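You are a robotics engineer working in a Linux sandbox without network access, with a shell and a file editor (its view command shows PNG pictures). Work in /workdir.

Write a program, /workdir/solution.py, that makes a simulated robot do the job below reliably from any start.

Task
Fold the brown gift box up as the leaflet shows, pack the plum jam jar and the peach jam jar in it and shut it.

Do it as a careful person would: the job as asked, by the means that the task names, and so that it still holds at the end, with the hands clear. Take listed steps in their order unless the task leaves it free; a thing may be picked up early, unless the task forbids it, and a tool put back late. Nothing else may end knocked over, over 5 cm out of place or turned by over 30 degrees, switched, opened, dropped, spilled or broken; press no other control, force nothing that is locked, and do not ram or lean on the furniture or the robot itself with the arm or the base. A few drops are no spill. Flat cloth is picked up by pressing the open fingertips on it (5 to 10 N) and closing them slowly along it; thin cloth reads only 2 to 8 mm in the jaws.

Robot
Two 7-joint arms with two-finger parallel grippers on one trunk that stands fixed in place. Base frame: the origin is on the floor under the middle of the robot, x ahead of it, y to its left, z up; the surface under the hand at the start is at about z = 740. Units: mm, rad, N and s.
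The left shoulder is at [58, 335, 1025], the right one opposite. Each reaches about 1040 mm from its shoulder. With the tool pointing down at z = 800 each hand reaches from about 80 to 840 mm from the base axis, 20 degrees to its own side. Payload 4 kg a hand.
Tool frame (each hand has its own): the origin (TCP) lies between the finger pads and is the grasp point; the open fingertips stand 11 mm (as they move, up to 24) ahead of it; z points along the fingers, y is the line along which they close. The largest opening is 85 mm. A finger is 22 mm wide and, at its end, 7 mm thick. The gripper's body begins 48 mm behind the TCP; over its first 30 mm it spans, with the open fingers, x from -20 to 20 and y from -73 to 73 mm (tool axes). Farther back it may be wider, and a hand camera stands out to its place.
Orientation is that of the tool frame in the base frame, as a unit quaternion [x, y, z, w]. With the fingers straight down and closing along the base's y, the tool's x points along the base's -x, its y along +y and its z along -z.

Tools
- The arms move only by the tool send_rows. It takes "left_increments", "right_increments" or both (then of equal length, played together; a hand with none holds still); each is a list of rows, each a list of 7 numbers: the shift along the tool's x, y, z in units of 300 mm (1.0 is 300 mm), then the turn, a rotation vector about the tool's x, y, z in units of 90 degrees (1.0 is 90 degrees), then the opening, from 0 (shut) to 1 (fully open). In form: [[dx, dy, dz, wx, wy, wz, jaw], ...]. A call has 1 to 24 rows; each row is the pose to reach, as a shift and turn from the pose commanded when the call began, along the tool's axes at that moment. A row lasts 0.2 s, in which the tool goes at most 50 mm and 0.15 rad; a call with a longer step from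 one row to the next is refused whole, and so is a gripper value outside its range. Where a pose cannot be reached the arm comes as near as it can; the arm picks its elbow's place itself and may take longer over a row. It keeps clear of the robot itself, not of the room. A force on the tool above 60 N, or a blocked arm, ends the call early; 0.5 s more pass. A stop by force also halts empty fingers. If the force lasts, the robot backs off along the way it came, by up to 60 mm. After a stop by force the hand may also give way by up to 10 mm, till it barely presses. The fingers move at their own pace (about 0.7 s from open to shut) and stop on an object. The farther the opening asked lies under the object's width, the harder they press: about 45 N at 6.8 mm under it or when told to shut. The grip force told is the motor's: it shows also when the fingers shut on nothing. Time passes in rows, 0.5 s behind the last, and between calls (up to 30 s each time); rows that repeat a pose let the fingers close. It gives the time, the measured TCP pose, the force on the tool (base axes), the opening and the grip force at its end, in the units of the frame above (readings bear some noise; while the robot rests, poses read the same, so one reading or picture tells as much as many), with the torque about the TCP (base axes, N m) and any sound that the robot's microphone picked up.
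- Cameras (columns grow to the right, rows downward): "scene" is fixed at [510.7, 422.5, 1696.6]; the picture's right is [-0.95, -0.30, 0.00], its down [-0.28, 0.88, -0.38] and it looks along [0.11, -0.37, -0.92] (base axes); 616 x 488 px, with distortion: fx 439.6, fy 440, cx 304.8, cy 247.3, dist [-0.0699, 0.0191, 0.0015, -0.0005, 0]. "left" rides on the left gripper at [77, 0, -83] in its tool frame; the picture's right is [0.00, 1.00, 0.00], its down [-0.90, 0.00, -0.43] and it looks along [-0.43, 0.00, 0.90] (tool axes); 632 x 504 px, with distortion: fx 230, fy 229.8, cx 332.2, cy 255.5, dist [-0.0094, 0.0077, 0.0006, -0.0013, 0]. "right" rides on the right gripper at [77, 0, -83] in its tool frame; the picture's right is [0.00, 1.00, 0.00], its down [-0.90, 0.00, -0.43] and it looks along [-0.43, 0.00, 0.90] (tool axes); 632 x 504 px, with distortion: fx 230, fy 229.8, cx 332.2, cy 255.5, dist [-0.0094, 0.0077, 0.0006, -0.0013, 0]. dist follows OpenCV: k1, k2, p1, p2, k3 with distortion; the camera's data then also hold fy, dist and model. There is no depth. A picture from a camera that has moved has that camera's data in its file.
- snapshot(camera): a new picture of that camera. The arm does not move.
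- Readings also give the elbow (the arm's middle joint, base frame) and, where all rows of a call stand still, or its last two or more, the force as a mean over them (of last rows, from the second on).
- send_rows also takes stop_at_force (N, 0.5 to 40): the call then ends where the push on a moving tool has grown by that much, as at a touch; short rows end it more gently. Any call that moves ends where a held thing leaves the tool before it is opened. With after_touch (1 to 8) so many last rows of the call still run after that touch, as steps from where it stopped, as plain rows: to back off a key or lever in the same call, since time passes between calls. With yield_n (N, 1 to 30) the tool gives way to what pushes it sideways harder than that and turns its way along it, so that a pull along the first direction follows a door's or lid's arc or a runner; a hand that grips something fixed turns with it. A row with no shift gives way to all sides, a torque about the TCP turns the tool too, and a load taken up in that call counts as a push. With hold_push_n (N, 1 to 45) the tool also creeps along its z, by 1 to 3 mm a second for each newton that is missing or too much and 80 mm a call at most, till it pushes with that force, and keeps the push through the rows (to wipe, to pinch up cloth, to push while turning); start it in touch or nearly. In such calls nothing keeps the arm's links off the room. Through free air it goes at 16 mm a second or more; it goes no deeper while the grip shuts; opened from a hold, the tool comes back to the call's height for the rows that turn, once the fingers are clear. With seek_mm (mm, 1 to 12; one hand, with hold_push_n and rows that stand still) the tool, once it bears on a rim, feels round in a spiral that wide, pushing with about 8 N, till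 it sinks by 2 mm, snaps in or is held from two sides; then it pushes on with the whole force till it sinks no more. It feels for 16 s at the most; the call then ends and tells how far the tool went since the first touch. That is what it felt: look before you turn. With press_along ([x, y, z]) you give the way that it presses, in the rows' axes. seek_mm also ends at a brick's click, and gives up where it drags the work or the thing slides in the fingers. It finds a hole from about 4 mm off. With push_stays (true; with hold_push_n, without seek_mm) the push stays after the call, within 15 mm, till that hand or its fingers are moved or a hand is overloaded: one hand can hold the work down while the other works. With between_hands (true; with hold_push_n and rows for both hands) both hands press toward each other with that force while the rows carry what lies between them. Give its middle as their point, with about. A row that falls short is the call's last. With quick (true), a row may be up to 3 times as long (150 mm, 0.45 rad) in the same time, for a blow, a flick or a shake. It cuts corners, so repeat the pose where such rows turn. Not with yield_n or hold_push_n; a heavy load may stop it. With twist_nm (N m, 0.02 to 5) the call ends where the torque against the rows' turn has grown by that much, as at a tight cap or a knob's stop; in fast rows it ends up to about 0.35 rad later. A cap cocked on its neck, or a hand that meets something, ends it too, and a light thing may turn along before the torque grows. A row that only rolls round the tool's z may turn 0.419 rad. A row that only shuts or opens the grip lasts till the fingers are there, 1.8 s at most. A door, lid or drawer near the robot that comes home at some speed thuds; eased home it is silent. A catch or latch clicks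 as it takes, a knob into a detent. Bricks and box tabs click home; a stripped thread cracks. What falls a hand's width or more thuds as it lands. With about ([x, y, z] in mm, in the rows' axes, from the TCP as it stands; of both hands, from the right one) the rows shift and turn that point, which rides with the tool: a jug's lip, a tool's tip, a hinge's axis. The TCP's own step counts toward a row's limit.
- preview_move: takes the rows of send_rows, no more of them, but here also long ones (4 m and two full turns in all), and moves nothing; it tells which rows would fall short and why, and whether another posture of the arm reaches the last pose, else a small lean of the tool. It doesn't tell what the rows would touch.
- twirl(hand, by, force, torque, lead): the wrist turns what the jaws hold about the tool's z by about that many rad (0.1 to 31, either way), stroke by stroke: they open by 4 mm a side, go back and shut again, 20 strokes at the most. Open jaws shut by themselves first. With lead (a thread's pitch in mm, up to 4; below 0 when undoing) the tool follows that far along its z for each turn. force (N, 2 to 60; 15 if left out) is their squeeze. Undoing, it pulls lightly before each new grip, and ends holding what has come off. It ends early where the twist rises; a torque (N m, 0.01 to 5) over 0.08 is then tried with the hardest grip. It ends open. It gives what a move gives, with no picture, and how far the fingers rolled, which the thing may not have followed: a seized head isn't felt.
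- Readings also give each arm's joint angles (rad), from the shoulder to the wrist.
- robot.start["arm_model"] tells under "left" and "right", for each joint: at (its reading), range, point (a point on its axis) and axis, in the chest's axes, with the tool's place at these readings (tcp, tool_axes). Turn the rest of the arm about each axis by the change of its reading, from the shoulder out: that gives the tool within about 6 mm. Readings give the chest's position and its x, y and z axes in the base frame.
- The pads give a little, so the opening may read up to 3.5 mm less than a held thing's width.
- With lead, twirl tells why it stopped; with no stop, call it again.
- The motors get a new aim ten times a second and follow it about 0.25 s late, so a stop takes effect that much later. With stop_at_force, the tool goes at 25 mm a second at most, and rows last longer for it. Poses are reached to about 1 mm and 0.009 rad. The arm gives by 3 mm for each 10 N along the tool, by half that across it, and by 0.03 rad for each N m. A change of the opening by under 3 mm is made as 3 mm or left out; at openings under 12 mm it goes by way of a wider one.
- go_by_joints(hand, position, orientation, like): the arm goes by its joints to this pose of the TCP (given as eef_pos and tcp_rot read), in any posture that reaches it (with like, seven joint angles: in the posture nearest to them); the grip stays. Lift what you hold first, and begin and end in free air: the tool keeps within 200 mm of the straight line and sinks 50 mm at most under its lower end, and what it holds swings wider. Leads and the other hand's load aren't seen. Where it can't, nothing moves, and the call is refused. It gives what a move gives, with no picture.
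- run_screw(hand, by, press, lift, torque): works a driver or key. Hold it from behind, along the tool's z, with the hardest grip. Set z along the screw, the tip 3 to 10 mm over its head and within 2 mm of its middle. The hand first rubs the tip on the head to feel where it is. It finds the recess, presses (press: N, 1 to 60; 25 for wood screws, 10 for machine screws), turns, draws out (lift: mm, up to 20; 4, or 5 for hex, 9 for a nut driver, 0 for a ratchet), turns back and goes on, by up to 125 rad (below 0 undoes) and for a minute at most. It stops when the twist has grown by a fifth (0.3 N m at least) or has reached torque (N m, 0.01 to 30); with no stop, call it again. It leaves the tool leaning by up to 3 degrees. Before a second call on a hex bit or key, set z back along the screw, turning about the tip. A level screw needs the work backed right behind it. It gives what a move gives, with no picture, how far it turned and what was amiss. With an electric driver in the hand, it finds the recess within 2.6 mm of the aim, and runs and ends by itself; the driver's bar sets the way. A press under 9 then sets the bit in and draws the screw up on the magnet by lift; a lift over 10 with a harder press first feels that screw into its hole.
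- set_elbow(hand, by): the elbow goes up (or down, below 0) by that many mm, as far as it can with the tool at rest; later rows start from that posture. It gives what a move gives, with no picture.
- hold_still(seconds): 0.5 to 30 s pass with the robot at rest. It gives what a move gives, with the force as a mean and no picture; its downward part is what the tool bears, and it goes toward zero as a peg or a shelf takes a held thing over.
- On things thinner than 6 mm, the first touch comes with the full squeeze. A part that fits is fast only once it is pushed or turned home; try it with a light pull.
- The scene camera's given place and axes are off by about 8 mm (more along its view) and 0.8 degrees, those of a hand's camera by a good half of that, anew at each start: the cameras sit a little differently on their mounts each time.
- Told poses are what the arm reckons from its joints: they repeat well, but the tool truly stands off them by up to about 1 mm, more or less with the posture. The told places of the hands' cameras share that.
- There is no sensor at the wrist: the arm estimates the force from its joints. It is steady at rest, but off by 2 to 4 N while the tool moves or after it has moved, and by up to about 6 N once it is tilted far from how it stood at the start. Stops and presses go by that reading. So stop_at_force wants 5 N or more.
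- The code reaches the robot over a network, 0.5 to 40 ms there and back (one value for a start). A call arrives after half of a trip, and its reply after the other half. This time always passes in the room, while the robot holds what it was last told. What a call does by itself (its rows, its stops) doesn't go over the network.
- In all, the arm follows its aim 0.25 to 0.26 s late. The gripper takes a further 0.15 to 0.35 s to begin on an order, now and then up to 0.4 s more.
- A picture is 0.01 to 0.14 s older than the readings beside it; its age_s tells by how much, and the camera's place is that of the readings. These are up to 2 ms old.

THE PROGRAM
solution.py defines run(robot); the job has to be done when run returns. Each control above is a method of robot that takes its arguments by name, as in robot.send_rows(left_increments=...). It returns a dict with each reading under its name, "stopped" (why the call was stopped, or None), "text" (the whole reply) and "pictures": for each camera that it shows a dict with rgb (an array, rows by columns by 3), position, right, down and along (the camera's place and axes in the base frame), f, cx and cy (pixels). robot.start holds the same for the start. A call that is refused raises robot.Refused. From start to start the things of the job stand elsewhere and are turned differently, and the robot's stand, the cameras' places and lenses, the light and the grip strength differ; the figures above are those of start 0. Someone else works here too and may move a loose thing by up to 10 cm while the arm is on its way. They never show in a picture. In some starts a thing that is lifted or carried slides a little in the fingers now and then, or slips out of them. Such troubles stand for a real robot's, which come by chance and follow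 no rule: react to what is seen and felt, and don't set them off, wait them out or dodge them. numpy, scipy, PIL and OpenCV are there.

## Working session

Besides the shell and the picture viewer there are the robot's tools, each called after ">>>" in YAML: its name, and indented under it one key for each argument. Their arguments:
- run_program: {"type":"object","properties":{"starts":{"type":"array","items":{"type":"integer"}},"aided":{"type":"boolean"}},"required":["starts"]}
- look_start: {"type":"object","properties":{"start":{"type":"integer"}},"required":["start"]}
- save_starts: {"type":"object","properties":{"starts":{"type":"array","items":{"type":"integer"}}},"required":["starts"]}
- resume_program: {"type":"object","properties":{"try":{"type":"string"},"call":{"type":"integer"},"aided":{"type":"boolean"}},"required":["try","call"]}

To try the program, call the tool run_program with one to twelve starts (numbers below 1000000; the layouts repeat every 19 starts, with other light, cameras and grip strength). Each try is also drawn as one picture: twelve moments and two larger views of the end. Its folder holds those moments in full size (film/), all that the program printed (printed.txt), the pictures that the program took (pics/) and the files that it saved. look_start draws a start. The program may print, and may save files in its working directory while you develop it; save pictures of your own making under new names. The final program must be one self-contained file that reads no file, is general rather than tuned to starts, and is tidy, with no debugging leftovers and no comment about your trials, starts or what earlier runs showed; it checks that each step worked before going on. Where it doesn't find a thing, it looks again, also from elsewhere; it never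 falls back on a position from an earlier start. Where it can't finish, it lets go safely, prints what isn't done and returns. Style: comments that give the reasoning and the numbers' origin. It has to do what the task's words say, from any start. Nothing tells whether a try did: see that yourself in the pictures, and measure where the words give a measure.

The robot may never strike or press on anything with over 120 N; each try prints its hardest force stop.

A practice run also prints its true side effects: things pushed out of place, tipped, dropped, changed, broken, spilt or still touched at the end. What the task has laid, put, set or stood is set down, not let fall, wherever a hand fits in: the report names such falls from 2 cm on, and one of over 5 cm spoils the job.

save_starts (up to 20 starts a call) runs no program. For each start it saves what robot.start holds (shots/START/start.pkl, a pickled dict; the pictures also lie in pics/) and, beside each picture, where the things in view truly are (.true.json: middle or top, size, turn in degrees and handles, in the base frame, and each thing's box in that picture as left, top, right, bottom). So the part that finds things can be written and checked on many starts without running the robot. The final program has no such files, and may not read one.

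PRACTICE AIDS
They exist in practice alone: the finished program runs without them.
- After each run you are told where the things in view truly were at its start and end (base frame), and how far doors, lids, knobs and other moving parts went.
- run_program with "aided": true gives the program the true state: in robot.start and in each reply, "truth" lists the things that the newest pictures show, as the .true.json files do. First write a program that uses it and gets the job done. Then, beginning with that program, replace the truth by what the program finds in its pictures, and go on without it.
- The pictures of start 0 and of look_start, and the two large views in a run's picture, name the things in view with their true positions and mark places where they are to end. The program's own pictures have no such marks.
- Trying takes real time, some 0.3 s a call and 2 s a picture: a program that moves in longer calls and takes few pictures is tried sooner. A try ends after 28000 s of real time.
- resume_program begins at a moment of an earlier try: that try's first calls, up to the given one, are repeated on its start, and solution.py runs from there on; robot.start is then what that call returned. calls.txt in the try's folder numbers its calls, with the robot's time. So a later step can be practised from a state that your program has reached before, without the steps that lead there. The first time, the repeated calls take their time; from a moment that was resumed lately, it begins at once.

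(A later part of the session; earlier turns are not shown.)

```bash
cd /workdir && cat src/e_job.py
```

```text
# ----------------------------------------------------------------------------------- strokes

# Card springs back: a crease keeps about 0.58 of the widest angle at which it has been held for
# some seconds. A fold that is to rest square is therefore taken to 150 degrees and more.
DWELL = 6


def finger_on(box, at, push, z, x):
    """Shut fingers (22 by 13 mm at the tip) that lie against a face at `at` and push along `push`."""
    m = axes(z, x).T @ push
    clear = 11 * abs(m[0]) + max(6.5 * abs(m[1]), 12 * abs(m[1]) - 8 * m[2])
    return box.tip(at - push * clear, z, x)


def pinch(box, at, z, x, width=CARD):
    """Jaws told to shut on something of this width, with the fingertips at `at`."""
    return box.tip(at, z, x, width).opened(0)


def closing(pose, jaw):
    return [pose.opened(jaw), pose]


class EdgeLift:
    """Raises a flat panel. No finger gets under card that lies on the table, so the pad of an
    open hand is pressed against the panel's cut edge and takes it up by friction. From 60
    degrees on the same finger pushes the panel's underside."""

    def __init__(self, rig, box, hand, name, length, along, camera):
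        self.rig, self.box, self.hand, self.length, self.camera = rig, box, hand, length, camera
        hinge, self.way, _ = crease(name, {})
        self.hinge = hinge + along

    def finger(self, at, tilt=6):
        return self.box.tip(at, lean(*self.way[:2] * tilt), self.camera, 30, finger=self.way)

    def directions(self, angle):
        return (self.way * cosd(angle) + UP * sind(angle),
                UP * cosd(angle) - self.way * sind(angle))

    def beside(self, z):
        return self.finger(self.hinge + self.way * (self.length + 5) + UP * (z - CARD / 2))

    def lift(self, force):
        """From a fingertip that has been set down beside the edge."""
        floor = min(1.5, self.rig.pose(self.hand).p[2] - self.beside(0).p[2]) - 0.7
        way = []
        for angle in (0, 0, 2, 5, 10, 15, 20, 25, 32, 40, 48, 55):
            out, up = self.directions(angle)
            rise = min(angle / 25, 1) * force / 2 if angle else -2
            at = self.hinge + (self.length - 1) * out + UP * (floor - CARD / 2)
            way.append(self.rig.loaded(self.hand, self.finger(at),
                                       self.box.R @ (rise * up - force * out)))
        self.rig.go(self.hand, *way, step=6)

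    def face(self, angle, force):
        out, up = self.directions(angle)
        at = self.hinge + (self.length - 15) * out - CARD / 2 * up
        pose = self.finger(at, np.interp(angle, [70, 110], [6, 12]))
        return self.rig.loaded(self.hand, pose, self.box.R @ (force * up))

    def bend(self, top, force, dwell):
        self.rig.go(self.hand, *[self.face(a, force) for a in steps(60, top, 10)], step=12)
        self.rig.wait(dwell)
        clear = self.face(55, 0)
        self.rig.go(self.hand, *[self.face(a, force) for a in steps(top, 70, 15)], clear,
                    clear.moved(30 * UP), step=20)


def sweep_angles(now, top):
    """The angles of a stroke that begins well behind a flap and folds it to `top`."""
    return steps(now - 50, top, 15)


def ear_stroke(box, side, wall, now, top):
    """A fingertip folds an ear about its upright crease. At the back ear the hand leans outward
    and then forward, to stay under the lid's wing."""
    name, way = (wall + ' ear', side), []
    for angle in sweep_angles(now, top):
        folds = {'front': 90, 'back': np.interp(angle, [0, 30], [88, 90]), name: angle}
        hinge, out, push = crease(name, folds)
        if wall == 'front':
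            z = lean(side * 25, np.interp(angle, [90, 150], [0, 8]))
        else:
            z = lean(side * np.interp(angle, [20, 110], [49, 36]),
                     np.interp(angle, [20, 110, 150], [0, -26, -30]))
        at = hinge + np.interp(angle, [0, 60], [33, 29]) * out + 30 * crease(wall, folds)[1]
        way.append((angle, finger_on(box, at - CARD / 2 * push, push, z, UP)))
    return way


def wing_stroke(box, side, now):
    """The same for a wing of the upright lid; the hand leans so as to pass under the tuck flap."""
    name, way = ('wing', side), []
    for angle in sweep_angles(now, 155):
        hinge, out, push = crease(name, {'back': 89, name: angle})
        z = lean(side * np.interp(angle, [20, 110], [60, 54]),
                 np.interp(angle, [20, 110, 150], [0, -30, -38]))
        at = hinge + np.interp(angle, [0, 60], [36, 33]) * out + 48 * UP
        way.append((angle, finger_on(box, at - CARD / 2 * push, push, z, UP)))
    return way


def tuck_stroke(box, now):
    way = []
    for angle in sweep_angles(now, 145):
        hinge, out, push = crease('tuck', {'back': 89, 'tuck': angle})
        z = lean(-10, np.interp(angle, [60, 140], [0, -12]))
        way.append((angle, finger_on(box, hinge + 38 * out - CARD / 2 * push, push, z, BACK)))
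    return way


def side_wall_hand(box, side, x, z, jaw, tilt, finger):
    """A hand at a side wall, its jaws across it. It leans forward, for its camera's sake."""
    R = turn(BACK, side * tilt) @ turn(RIGHT, 14)
    return box.tip((side * x, -12, z), R @ DOWN, R @ BACK, jaw, finger=side * finger * RIGHT)


def roll_stroke(box, side):
    """The inner finger carries the side's flap up and over; the jaws open meanwhile, so that the
    outer finger stands the outer wall up. Each entry is X, z, opening and outward tilt."""
    return [side_wall_hand(box, side, *entry, finger=-1) for entry in (
        (250, 60, 0, 50), (186, 56, 0, 50), (160, 58, 0, 50), (140, 76, 15, 50), (120, 88, 32, 48),
        (100, 92, 46, 45), (70, 88, 58, 42))]


def curled_stroke(box, side):
    """The same for a flap that has sprung back from an earlier roll: here the inner finger has
    to stay above it till the outer wall stands."""
    return [side_wall_hand(box, side, x, z, 85, tilt, finger=1)
            for x, z, tilt in ((165, 40, 55), (145, 30, 58), (120, 30, 58), (97, 34, 52))]


def crimp_stroke(box, side):
    """The inner finger first bears close to the wall's narrow top, whose crease would otherwise
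    leave the bending to its neighbour. Then the hand swings upright about the outer finger and
    shuts, which turns the inner wall down. It rises at the end, as the tabs ride over the bottom."""
    return [side_wall_hand(box, side, 95, z, jaw, tilt, finger=1) for jaw, tilt, z in (
        (56, 48, 36), (49, 47, 25), (49, 47, 25), (48, 34, 29), (45, 20, 34), (39, 12, 31),
        (34, 5, 26), (30, 0, 21), (26, 0, 21), (22, 0, 23), (18, 0, 25), (14, 0, 27))]


def saddle(box, lid, tuck):
    """Open fingers astride the corner of lid and tuck flap. The front finger bears on the flap,
    34 mm from its crease or less where the rear finger has come to bear on the lid."""
    folds, jaw = {'back': 89.5, 'lid': lid, 'tuck': tuck}, 44
    lid_normal = crease('lid', folds)[2]
    corner, out, normal = crease('tuck', folds)
    slack = (CARD / 2 * normal - jaw * BACK) @ lid_normal - CARD / 2
    at = corner - CARD / 2 * normal + min(34, slack / (out @ lid_normal)) * out
    return box.tip(at, DOWN, RIGHT, jaw, finger=FRONT)


def on_lid(box, lid, y, jaw):
    """The rear finger on the lid's outside, at this Y."""
    hinge, out, normal = crease('lid', {'back': 89.5, 'lid': lid})
    face = hinge - CARD / 2 * normal
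    return box.tip(face + (y - face[1]) / out[1] * out, DOWN, RIGHT, jaw, finger=BACK)


# --------------------------------------------------------------------------------------- job

class Job:
    def __init__(self, robot):
        self.rig = Rig(robot)
        self.eyes = Eyes(robot, self.rig)
        self.holding = {}               # hand: its pose without load, and its opening to let go
        self.perched = set()            # the hands that stand at their lookouts

    @property
    def box(self):
        return self.eyes.box

    def fold(self, name):
        return self.eyes.folds[name]

    def lookout(self, hand):
        """Beside and above the box, clear of every panel, with all of it in the camera's view."""
        side, box = SIDE[hand], self.box
        frame = Frame(*box.origin[:2], np.clip(box.yaw, -102, -78))
        return frame.tip((side * 195, -20, 155), lean(side * 50, 0), UP, 85)

    def look(self, *changed):
        self.eyes.look([h for h in HANDS if h in self.perched], changed)

    def approach(self, goals, back=60):
        self.perched -= set(goals)
        self.rig.approach(goals, back)

    def withdraw(self, *hands):
        """Lets go of what these hands hold, and takes them out along their fingers to their
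        lookouts."""
        rig, paths = self.rig, {}
        for hand in set(hands) - self.perched:
            way = [rig.aim[hand]]
            if hand in self.holding:
                pose, jaw = self.holding.pop(hand)
                way = [pose] + [pose.opened(jaw)] * (3 if jaw else 0)
            out = way[-1].back(70)
            paths[hand] = (rig.route(hand, way + [out], 25)
                           + rig.transit(hand, out, self.lookout(hand).opened(out.jaw), True)
                           + [self.lookout(hand)] * 3)
        rig.play(paths)
        self.perched |= set(paths)

    def attempt(self, what, done, stroke, hands, changed=(), tries=3):
        """Makes a stroke and looks at its result, till that is good."""
        for _ in range(tries):
            if done():
                return
            try:
                stroke()
            except Missed as why:
                print(f'{what}: {why}')
            self.withdraw(*hands)
            self.look(*changed)
        if not done():
            raise Stuck(f'could not {what}')

    def take(self, hand, what, plan, widths, force=0, back=60):
        """Pinches the card. plan() gives the poses from open to shut; the opening then has to lie
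        within `widths`. With a force, the hand also presses the box onto the table."""
        for _ in range(3):
            way = plan()
            try:
                self.approach({hand: way[0]}, back)
                self.holding[hand] = way[-1], way[0].jaw
                self.rig.go(hand, *way[1:], way[-1], way[-1])
                if widths[0] < self.rig.opening(hand) < widths[1]:
                    return self.press(hand, way[-1], force) if force else None
            except Missed as why:
                print(f'take {what}: {why}')
            self.withdraw(hand)
            self.look()
        raise Stuck(f'could not take {what}')

    def press(self, hand, pose, force):
        self.rig.go(hand, *[self.rig.loaded(hand, pose, f * force * DOWN) for f in (0.5, 1)])

    # ---- the flat blank

    def survey(self):
        """Finds the things from high up, then looks at the blank again with the hands turned
        round: views from several sides also tell how the cameras sit on their mounts."""
        room = Frame(500, 50)
        self.approach({h: room.tip((SIDE[h] * 380, 0, 250), lean(SIDE[h] * 35, 0), UP, 85) for h in HANDS}, back=0)
        self.eyes.survey()
        near = Frame(*self.box.origin[:2])
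        self.approach({h: near.tip((SIDE[h] * 150, -10, 190), lean(SIDE[h] * 22, -14), BACK, 85) for h in HANDS}, back=0)
        self.eyes.calibrate()

    def square_up(self):
        """Slides the blank to where both hands reach all round it, its front wall to the robot."""
        def placed():
            home = self.eyes.home()
            return (np.abs(home.origin - self.box.origin) < (7, 15, 1)).all() and abs(home.yaw - self.box.yaw) < 4

        self.attempt('square up the blank', placed, self.drag, HANDS)
        self.withdraw(*HANDS)

    def drag(self):
        """Two fingertips grip the card better than the table does."""
        def hands(frame, z):
            spots = {h: Frame(*frame.world(SIDE[h] * 125 * RIGHT)[:2]) for h in HANDS}
            return {h: spots[h].tip((0, 0, z), lean(SIDE[h] * 10, 0), UP) for h in HANDS}

        self.approach(hands(self.box, 10))
        way = [hands(frame, -2) for frame in self.eyes.way_home()]
        self.rig.play({h: self.rig.route(h, [way[0][h]], 5) + self.rig.route(h, [w[h] for w in way[1:]], 15, way[0][h])
                       for h in HANDS})
        self.eyes.box = self.eyes.home()

    def start_lift(self, lift, holder, hold):
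        """Sets one fingertip down beside an edge while the other hand presses on the bottom."""
        self.approach({holder: hold.back(3), lift.hand: lift.beside(3)})
        self.holding[holder] = hold, 0
        push = DOWN + 0.33 * hold.R[:, 2] * (1, 1, 0)
        self.rig.play({holder: [self.rig.loaded(holder, hold, f * push) for f in (21, 35)],
                       lift.hand: [lift.beside(-1), lift.beside(-3)]})

    def front_wall(self):
        def stroke():
            lift = EdgeLift(self.rig, self.box, 'right', 'front', 61.5, 25 * RIGHT, -RIGHT)
            self.start_lift(lift, 'left', self.box.tip((0, 40, 7.6), lean(0, 25), BACK))
            lift.lift(10)
            lift.bend(139, 4, DWELL)

        self.attempt('fold up the front wall', lambda: self.fold('front') > 70, stroke, HANDS, ['front'])

    def back_wall(self):
        """The lid hides the back wall's edge, so the wall is swung by its left ear."""
        ear = 'back ear', -1

        def raise_ear():
            lift = EdgeLift(self.rig, self.box, 'left', ear, 48, 25 * BACK, BACK)
            self.start_lift(lift, 'right', self.box.tip((30, 0, 6.8), lean(20, 0), -RIGHT))
            lift.lift(8)
            lift.bend(118, 2, 0.5)

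        def grip(wall, angle):
            folds = {'back': wall, ear: angle}
            hinge, out, _ = crease(ear, folds)
            along = crease('back', folds)[1]
            return pinch(self.box, hinge + 17 * out + 28 * along, -cosd(27) * out - sind(27) * along,
                         cosd(27) * along - sind(27) * out)

        def swing_wall():
            self.attempt('raise a back ear', lambda: self.fold('back') > 45 or self.fold(ear) > 35,
                         raise_ear, HANDS, [ear])
            wall, angle = self.fold('back'), self.fold(ear)
            self.take('left', 'the back ear', lambda: closing(grip(wall, angle), 22), (1.5, 6), back=45)
            # The ear is turned flat and then outward on the way, to stay clear of the bottom.
            ears = [wall, max(90, wall + 10), 135, 154], [angle, 0, -15, -36]
            self.rig.go('left', *[grip(a, np.interp(a, *ears)) for a in steps(wall, 154, 6)])
            self.rig.wait(8)
            self.rig.go('left', *[grip(a, np.interp(a, [90, 135, 154], [0, -15, -36])) for a in steps(154, 88, 6)])
            self.holding['left'] = grip(88, 0), 22

        self.attempt('fold up the back wall', lambda: self.fold('back') > 82, swing_wall, HANDS, ['back', ear])

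    # ---- the tray

    def sweep(self, hand, way, away, back=60):
        """Runs a fingertip along a stroke, dwells, and comes back behind the flap."""
        self.approach({hand: way[0][1]}, back)
        self.rig.go(hand, *[pose for _, pose in way[1:]], step=12)
        self.rig.wait(DWELL)
        home = [pose for angle, pose in way[::-1] if angle > 80]
        self.rig.go(hand, *home, home[-1].moved(self.box.R @ away))

    def fold_ears(self, hand, top, least):
        """The back ear goes first, since its stroke would brush a folded front ear."""
        side = SIDE[hand]
        for wall in ('back', 'front'):
            ear = wall + ' ear', side
            self.attempt(f'fold in the {hand} {wall} ear', lambda: self.fold(ear) > least,
                         lambda: self.sweep(hand, ear_stroke(self.box, side, wall, self.fold(ear), top), 15 * side * RIGHT),
                         [hand], [ear])

    def right_ears(self):
        """With these two ears pinched together, one hand holds both long walls upright. They are
        held at 88 degrees: from 91 on, a side's inner wall no longer passes between them."""
        def front_wall(angle=88):
            hinge, out, _ = crease('front', {'front': angle})
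            return pinch(self.box, hinge + 40 * out - 42 * RIGHT, sind(30) * RIGHT - cosd(30) * out, RIGHT)

        def ears(y, z, jaw):
            """Open fingers stand a little farther out, where the ears' ends rest."""
            return self.box.tip((90 + jaw / 7, y, z), lean(0, -20), FRONT, max(jaw, CARD)).opened(jaw)

        def back_ear(wall, jaw):
            return ears(28, 32, jaw).about(self.box.world(54 * BACK), self.box.R @ RIGHT, wall - 90)

        def stand_back_wall():
            """The ear's stroke has pushed the wall out; let go from 93 degrees, it rests at 88."""
            self.take('right', 'the back ear', lambda: [back_ear(self.fold('back'), jaw) for jaw in (44, 28, 14, 0)], (1.5, 6))
            self.rig.go('right', *[back_ear(a, 0) for a in steps(self.fold('back'), 97, 3)])
            self.rig.wait(2)
            self.holding['right'] = back_ear(90, 0), 30

        self.take('left', 'the front wall', lambda: [front_wall(self.fold('front')).opened(26)]
                  + [front_wall(self.fold('front'))] * 3 + [front_wall()], (1.5, 6))
        # The lid is up and needs no room any more, so the box can stand where the arms work best.
        self.eyes.box = self.eyes.workplace()
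        self.holding['left'] = front_wall(), 26
        self.rig.go('left', front_wall(), step=12)
        self.press('left', front_wall(), 20)
        self.look('front')
        self.fold_ears('right', 143, 62)
        self.attempt('stand the back wall up', lambda: self.fold('back') > 85, stand_back_wall, ['right'], ['back'])
        # The fingertips stand on the bottom, so that their push does not lean the walls in.
        self.take('right', 'the right ears', lambda: [ears(7, z, jaw) for z, jaw in (
            (14, 44), (14, 28), (12, 16), (6, 16), (6, 16), (6, 0))], (1.5, 8), 20)
        self.withdraw('left')
        self.look()

    def side_wall(self, hand):
        """Folds in the ears, rolls the side's flap over them and presses its tabs home."""
        side, holder, rig = SIDE[hand], OTHER[hand], self.rig
        chain, clicks = [(kind, side) for kind in ('outer', 'top', 'inner')], rig.clicks

        def standing():
            return self.fold(chain[0]) > 83 and self.fold(chain[1]) + self.fold(chain[2]) > 140

        def get_under():
            # An ear that rests under 85 degrees wedges the outer wall.
            self.fold_ears(hand, 155, 84)
            hold, way = self.holding[holder][0], roll_stroke(self.box, side)
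            # The holder tips the box, so that a finger gets under the flap above any jar.
            tipped = [hold.about(self.box.world((-side * 94, 0, 0)), self.box.R @ (side * FRONT), a)
                      for a in np.linspace(0, 22, 7)]
            self.approach({hand: way[0]}, back=0)
            rig.go(holder, *tipped)
            try:
                rig.go(hand, way[1], step=20)
            finally:
                rig.go(holder, *tipped[::-1])
                self.press(holder, hold, 20)
            return way[2:]

        def roll():
            if self.fold(chain[0]) < 30:
                way = get_under()
            else:
                way = curled_stroke(self.box, side)
                self.approach({hand: way[0]}, back=40)
            crimp = crimp_stroke(self.box, side)
            shut = side_wall_hand(self.box, side, 94.7, 28, 9.7, 0, finger=1).opened(0)
            rig.go(hand, *way, *crimp[:8], step=10)
            rig.go(hand, *[pose for pose in crimp[8:] + [shut, shut] for _ in range(2)])
            # The tabs now stand over their slots. The shut fingers drag the inner wall down, slip
            # at some 25 N, and come to bear on the wall's top.
            self.holding[hand] = shut, 30
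            for force in (35, 50, 60, 70):
                if rig.clicks < clicks + 2 and rig.force(hand)[2] < 45 and rig.opening(hand) < 14:
                    rig.go(hand, rig.loaded(hand, shut, force * DOWN), step=3)
            self.holding[hand] = rig.pose(hand).opened(0), 30

        def press_home():
            top = self.box.tip((side * 87, -12, 67), lean(0, -14), FRONT)
            self.approach({hand: top.back(2)})
            self.press(hand, top, 40)
            rig.wait(2)

        self.attempt(f'roll the {hand} side wall', standing, roll, [hand], chain)
        self.attempt(f'press the {hand} tabs home', lambda: rig.clicks >= clicks + 2, press_home, [hand], chain)

    def left_wall(self):
        self.side_wall('left')

    def right_wall(self):
        self.take('left', 'the left wall', lambda: closing(pinch(self.box, (-89.8, 0, 38), lean(0, -14), FRONT, 9.7), 30), (6, 14), 20)
        self.withdraw('right')
        self.look(('front ear', 1), ('back ear', 1))
        self.side_wall('right')
        self.withdraw('left')
        self.look()

    # ---- the jars

    def pack(self):
        for x in (-33, 33):
            self.attempt('pack a jar', lambda: self.eyes.jar_at(x), lambda: self.carry_jar(x), ['right'])

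    def carry_jar(self, x):
        def grip(frame, x, y, z, jaw):
            """Round the glass at half its height; the lean keeps the hand clear of the lid."""
            return frame.tip((x, y + 6, z), lean(0, -15), FRONT, 46).opened(jaw)

        rig, jar = self.rig, Frame(*self.eyes.next_jar())
        self.approach({'right': grip(jar, 0, 0, 90, 72)}, back=0)
        jar = Frame(*self.eyes.next_jar())
        rig.go('right', grip(jar, 0, 0, 70, 72), grip(jar, 0, 0, 24, 72), step=15)
        rig.go('right', *[grip(jar, 0, 0, 24, 0)] * 3)
        rig.go('right', grip(jar, 0, 0, 105, 0), grip(self.box, 200, -15, 105, 0), grip(self.box, x, -4, 105, 0),
               grip(self.box, x, -2, 45, 0), step=30)
        rig.go('right', grip(self.box, x, -2, 25, 0), step=6)
        rig.go('right', *[grip(self.box, x, -2, 27, 56)] * 4, grip(self.box, x, -2, 50, 56))

    # ---- the lid

    def lid_flaps(self):
        def lid():
            hinge, out, _ = crease('lid', {'back': 89})
            return pinch(self.box, hinge + 68 * out + 68 * RIGHT, -cosd(60) * out - sind(60) * RIGHT, out)

        def tuck():
            hinge, out, _ = crease('tuck', {'back': 89, 'tuck': self.fold('tuck') - 3})
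            return pinch(self.box, hinge + 37 * out - 46 * RIGHT, sind(80) * RIGHT - cosd(80) * out, -out)

        self.take('right', 'the lid', lambda: closing(lid(), 36), (1.5, 6), 15)
        self.look()
        self.attempt('fold the tuck flap', lambda: self.fold('tuck') > 70,
                     lambda: self.sweep('left', tuck_stroke(self.box, self.fold('tuck')), 15 * UP, 110), ['left'], ['tuck'])
        self.fold_wing('left')
        self.withdraw('right')
        self.look()
        self.take('left', 'the tuck flap', lambda: closing(tuck(), 20), (1.5, 6), 10)
        self.look()
        self.fold_wing('right')
        self.withdraw('left')
        self.look()

    def fold_wing(self, hand):
        side = SIDE[hand]
        wing = 'wing', side
        self.attempt(f'fold in the {hand} wing', lambda: self.fold(wing) > 84,
                     lambda: self.sweep(hand, wing_stroke(self.box, side, self.fold(wing)), 15 * side * RIGHT), [hand], [wing])

    def shut(self):
        """The tuck flap's end clears the front wall only if the flap is bent past 105 degrees. One
        finger bends it to 118 and so takes the lid down as well; that push is downward and keeps
        the box in place. With the flap's end inside, the jaws open and the other finger goes on."""
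        def stroke():
            way = [saddle(self.box, lid, tuck) for lid, tuck in (
                (0, 66), (0, 80), (3, 88), (8, 96), (15, 104), (22, 112), (30, 118), (38, 118), (46, 118),
                (52, 118), (58, 118), (62, 116), (65, 114))]
            way += [on_lid(self.box, lid, y, jaw) for lid, y, jaw in (
                (66, 1, 51), (68, 1, 58), (70, 1, 65), (73, 1, 72), (76, 1, 79), (80, 1, 85), (85, 0, 85), (90, 0, 85))]
            self.approach({'left': way[0]})
            self.rig.go('left', *[pose for pose in way[1:] for _ in range(2)], step=8)
            self.press('left', way[-1], 14)
            self.rig.wait(2)
            self.rig.go('left', way[-1].back(20), step=5)

        self.attempt('shut the lid', lambda: self.fold('lid') > 85, stroke, ['left'], ['lid', 'tuck'])


STEPS = (Job.survey, Job.square_up, Job.front_wall, Job.back_wall, Job.right_ears, Job.left_wall,
         Job.right_wall, Job.pack, Job.lid_flaps, Job.shut)


def run(robot):
    job = Job(robot)
    for step in STEPS:
        step(job)
```

```bash
cd /workdir && cat dev/v.py; echo -------; cat dev/v5.py; echo ------; cat dev/v8.py; echo -----; cat dev/m.py; echo ----; cat dev/last.sh; ls runs | tail -30; ls runs/048_start10
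```

```text
import glob,pickle,time,sys,os
for f in sorted(glob.glob('/workdir/src/[a-e]_*.py')): exec(compile(open(f).read(),f,'exec'))
np.set_printoptions(suppress=True, linewidth=220, precision=2)
_z=open('/workdir/src/z_dev.py').read(); exec(_z[:_z.index('class Spy')])
def looks(run): return [(int(f[-7:-4]),pickle.load(open(f,'rb'))) for f in sorted(glob.glob('/workdir/runs/%s/look_*.pkl'%run))]
def views_of(L,mounts): return [View(p,mounts[c]) for s in L["shots"] for c,p in s["pictures"].items() if c!="scene"]
def zero(): return {c:np.zeros(6) for c in ('left','right','scene')}
def draw(view,box,folds,crop=None,s=2,reach=3,tag=''):
    im=cv2.resize(np.clip(view.rgb[...,::-1]-4,0,255).astype(np.uint8),None,fx=s,fy=s,interpolation=cv2.INTER_CUBIC)
    e=Edges(view,placements(box,folds)); sup=e.votes()[0]-.25
    for p,u in zip(e.pixels,sup): cv2.circle(im,tuple(np.int32((p+.5)*s*16-8)),20,(0,200,0) if u>0.1 else (0,0,255),-1,cv2.LINE_AA,4)
    im=im[::-1,::-1]
    if crop: im=im[crop[0]*s:crop[1]*s,crop[2]*s:crop[3]*s]
    im=im.copy(); cv2.putText(im,tag,(5,20),0,0.6,(255,0,0),2)
    return im
def sheet(ims,cols,out='/workdir/view/a.png'):
    h=max(i.shape[0] for i in ims); w=max(i.shape[1] for i in ims)
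    ims=[cv2.copyMakeBorder(i,0,h-i.shape[0],0,w-i.shape[1],0) for i in ims]
    while len(ims)%cols: ims.append(ims[0]*0)
    cv2.imwrite(out,np.vstack([np.hstack(ims[i:i+cols]) for i in range(0,len(ims),cols)]))
np.set_printoptions(precision=2)
-------
exec(open('/workdir/dev/v.py').read())
def err(box,T): T=Frame(*T); return np.r_[T.local(box.origin)[:2],box.yaw-T.yaw]
EXP={'front':82,'back':88,'lid':90,'tuck':82,'front ear':85,'back ear':85,'wing':87,'outer':90,'top':82,'inner':98}
kind=lambda n: n if isinstance(n,str) else n[0]
ims=[]
for run in sys.argv[1:]:
    Ls=looks(run); mounts=zero(); flat={n:0. for n in PANELS if n!='base'}
    V=views_of(Ls[0][1],mounts)+views_of(Ls[1][1],mounts); t=time.time()
    box,_=refine(V,Frame(*Ls[1][1]['box']),flat,{},(14,8,4,3,3),[mounts['left'],mounts['right']]); print('calib ',err(box,Ls[1][1]['box']))
    folds=flat; fixed=set()
    for n,L in Ls[2:]:
        if L['tag']!='look': continue
        V=views_of(L,mounts); t=time.time(); ch={k:EXP[kind(k)] for k in L['changed']}
        if list(ch)==[('back ear',-1)] and folds['back']<20: ch={('back ear',-1):62}
        if list(ch)==['back',('back ear',-1)]: ch={'back':88,('back ear',-1):7,('back ear',1):-17}
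        if len(ch)==1 and kind(list(ch)[0])=='back ear' and folds['back']>20 and ('outer',-1) not in fixed: ch['back']=folds['back']
        if list(ch)==['front'] and folds['front']>50: ch={'front':88}
        if np.abs(err(Frame(*L['prior'][0]),prev)).max()>1e-6 if n!=Ls[2][0] else True: box=Frame(*L['prior'][0])
        box=search_place(V,box,folds,25,range(-12,13,2),5,ch); t1=time.time()-t
        box,_=refine(V,box,{**folds,**ch},{},(5,3))
        if ch: folds=search_folds(V,box,folds,ch)
        t2=time.time()-t
        box,folds=refine(V,box,folds,{k:5 if k in ch else 3 if abs(a)>8 else 1 for k,a in folds.items() if k not in fixed},(4,3,3))
        prev=L['box']
        print('%3d %s err %s sh %.2f t %.1f %.1f %.1f'%(n,len(V),err(box,L['box']),share_seen(V,box,folds),t1,t2,time.time()-t),' '.join('%s%s=%.0f/%s'%('*'*(k in ch),short(k),a,'%.0f'%L['seen'][k] if k in L['seen'] else '?') for k,a in folds.items() if k in ch or (k in L['seen'] and abs(a-L['seen'][k])>2.5)))
        if str(n) in os.environ.get('SHOW','').split(): ims+=[draw(v,box,folds,(120,504,130,460),tag=str(n)) for v in V]
        for s in (-1,1):
            if ('outer',s) in ch:
                f={('outer',s):89.6,('top',s):82,('inner',s):98,('front ear',s):90,('back ear',s):90}; folds.update(f); fixed|=set(f)
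if ims: sheet(ims,3)
------
exec(open('/workdir/dev/v.py').read())
def err(box,T): T=Frame(*T); return np.r_[T.local(box.origin)[:2],box.yaw-T.yaw]
flat={n:0. for n in PANELS if n!='base'}
out={}
for run in ['049_start%d'%k for k in (0,2,4,5,8,11,12,16)]:
    Ls=looks(run); T=np.mean([L['box'] for n,L in Ls[:3]],0)
    for name,sel in (('start+survey+cal',[0,1,2,3,4,5]),('survey+cal',[0,1,4,5]),('all',range(8)),('survey+cal+look',[0,1,4,5,6,7]),('cal+look',[4,5,6,7])):
        mounts=zero(); V=[v for n,L in Ls[:3] for v in views_of(L,mounts)]
        box,_=refine([V[i] for i in sel],Frame(*T),flat,{},(14,8,4,3,3),[mounts['left'],mounts['right']])
        E=[err(refine(vs,box,flat,{},(4,3,3))[0],T) for vs in (V[6:8],V[6:7],V[7:8])]
        out.setdefault(name,[]).append(np.concatenate(E))
        if name=='all': print(run,err(box,T),*E,mounts['left'],mounts['right'],[round(float(share_seen([v],box,flat)),2) for v in V])
for k,a in out.items(): print(k,'mean',np.mean(a,0),'sd',np.std(a,0))
-----
import sys; sys.path.insert(0,'/workdir/dev')
from vis import *
import argparse
ap=argparse.ArgumentParser(); ap.add_argument('-r',default=None); ap.add_argument('-s',type=float,default=0.75); ap.add_argument('-c',type=int,default=3); ap.add_argument('-f',action='store_true'); ap.add_argument('-o',default='a'); ap.add_argument('sel',nargs='*')
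a=ap.parse_args()
d=sorted(glob.glob('/workdir/runs/*'))[-1] if a.r is None else sorted(glob.glob('/workdir/runs/%s*'%a.r),key=len)[0]
fs=sorted(glob.glob(d+('/film/*.png' if a.f else '/pics/*.png')))
if not a.f: fs=[f for f in fs if not os.path.basename(f).startswith('000')]
if a.sel:
    out=[]
    for s in a.sel:
        out+= eval('fs[%s]'%s) if ':' in s else [fs[int(s)]]
    fs=out
print(d,[os.path.basename(f) for f in fs])
montage(fs,'/workdir/view/%s.png'%a.o,a.c,a.s)
----
#!/bin/bash
d=$(ls -d /workdir/runs/* | sort | tail -1); echo $d; grep -v "NOTE.*stopped in row\|^STOPPED" $d/printed.txt | sed 's/stopped in row.*/STOP/' | cut -c1-${1:-260}
032_start3
033_start3
034_start3
035_start3
036_start3
037_start1
037_start10
038_start1
038_start10
039_start1
039_start10
040_start1
040_start10
041_start10
042_start10
043_start10
044_start10
045_start10
046_start10
047_start10
048_start1
048_start10
049_start0
049_start11
049_start12
049_start16
049_start2
049_start4
049_start5
049_start8
calls.txt
film
film.png
look_006.pkl
look_011.pkl
look_017.pkl
look_030.pkl
look_040.pkl
look_050.pkl
look_056.pkl
look_063.pkl
look_070.pkl
look_080.pkl
look_090.pkl
look_097.pkl
look_104.pkl
look_116.pkl
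look_123.pkl
look_137.pkl
look_141.pkl
look_146.pkl
look_154.pkl
look_156.pkl
look_164.pkl
look_169.pkl
look_177.pkl
look_184.pkl
look_187.pkl
look_192.pkl
look_199.pkl
look_203.pkl
look_213.pkl
pics
printed.txt
solution.py
state_0.pkl
state_1.pkl
state_2.pkl
state_3.pkl
state_4.pkl
state_5.pkl
state_6.pkl
state_7.pkl
state_8.pkl
state_9.pkl
state_c104.pkl
state_c116.pkl
state_c123.pkl
state_c137.pkl
state_c141.pkl
state_c154.pkl
state_c164.pkl
state_c169.pkl
state_c17.pkl
state_c177.pkl
state_c184.pkl
state_c187.pkl
state_c192.pkl
state_c199.pkl
state_c203.pkl
state_c213.pkl
state_c30.pkl
state_c40.pkl
state_c50.pkl
state_c56.pkl
state_c63.pkl
state_c70.pkl
state_c80.pkl
state_c90.pkl
state_c97.pkl
trace.pkl
```

```bash
cd /workdir && SHOW="177 184 199 203 213" python3 dev/v5.py 048_start10
```

```text
calib  [-0.6   0.39  0.13]
 17 2 err [-0.76  0.02  0.36] sh 0.99 t 0.1 0.1 0.2 
 30 2 err [-0.92 -0.35  0.52] sh 0.99 t 0.1 0.3 0.4 *FRO=79/80
 40 2 err [-0.95 -0.08  0.48] sh 0.99 t 0.1 0.4 0.5 *lBE=59/62
 50 2 err [-0.7  -0.3   0.22] sh 0.93 t 0.1 3.5 3.6 *BAC=88/88 *lBE=6/7 *rBE=-18/-17
 56 1 err [-1.41  0.74  0.22] sh 0.81 t 0.1 0.2 0.3 *FRO=76/88 rT=0/4
 63 1 err [-2.44  8.71 -2.52] sh 0.65 t 0.1 1.1 1.2 FRO=82/89 *BAC=83/80 *rBE=81/? rT=0/-6
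 70 1 err [-1.39  0.69  0.07] sh 0.86 t 0.1 0.2 0.3 *rFE=85/82
 80 1 err [-1.41  0.46  0.27] sh 0.85 t 0.1 0.2 0.3 *BAC=88/88 rFE=85/82
 90 1 err [-0.52 -0.74  0.27] sh 0.85 t 0.1 0.1 0.2 rFE=85/90 rBE=81/90
 97 1 err [-0.24 -0.61  0.21] sh 0.85 t 0.1 1.1 1.1 *BAC=89/88 *lBE=90/? rFE=86/90 rBE=83/90
104 1 err [-0.14 -1.1   0.34] sh 0.87 t 0.1 0.2 0.3 *lFE=89/? rFE=86/90 rBE=85/90
116 1 err [ 1.11 -0.44  0.18] sh 0.84 t 0.1 1.7 1.8 *lO=90/90 *lT=44/81 *lI=99/? rFE=87/90 rBE=86/90 rO=1/6
123 1 err [-1.44  0.95  0.03] sh 0.86 t 0.1 1.3 1.4 *rFE=84/? *rBE=78/? rO=2/4
137 1 err [-3.02  1.02 -0.04] sh 0.85 t 0.1 1.6 1.7 *rO=89/90 *rT=46/81 *rI=101/?
141 2 err [-0.94 -0.22 -0.05] sh 0.92 t 0.1 0.1 0.2 
154 2 err [-1.06 -0.3  -0.01] sh 0.90 t 0.1 0.1 0.2 
164 2 err [-0.97 -0.28  0.09] sh 0.88 t 0.1 0.1 0.2 
169 1 err [ 0.56 -0.65  0.42] sh 0.85 t 0.0 0.1 0.1 
177 1 err [ 0.78 -0.48  0.3 ] sh 0.93 t 0.0 0.2 0.2 *TUC=85/84
184 1 err [ 0.   -1.43  0.39] sh 0.94 t 0.0 0.2 0.2 *lW=44/87
187 2 err [-0.86 -1.08  0.7 ] sh 0.90 t 0.1 0.1 0.2 lW=44/87
192 1 err [-2.96  0.51  0.21] sh 0.93 t 0.0 0.1 0.1 TUC=86/82 lW=44/87
199 1 err [-2.84  0.51 -0.07] sh 0.95 t 0.0 0.2 0.2 TUC=87/83 lW=44/87 *rW=41/88
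203 2 err [-0.6  -0.7   0.56] sh 0.91 t 0.1 0.1 0.2 lW=42/87 rW=40/88
213 2 err [-1.14 -0.25  0.39] sh 0.70 t 0.1 1.9 1.9 *LID=92/92 *TUC=61/? lW=43/89 rW=40/89
```

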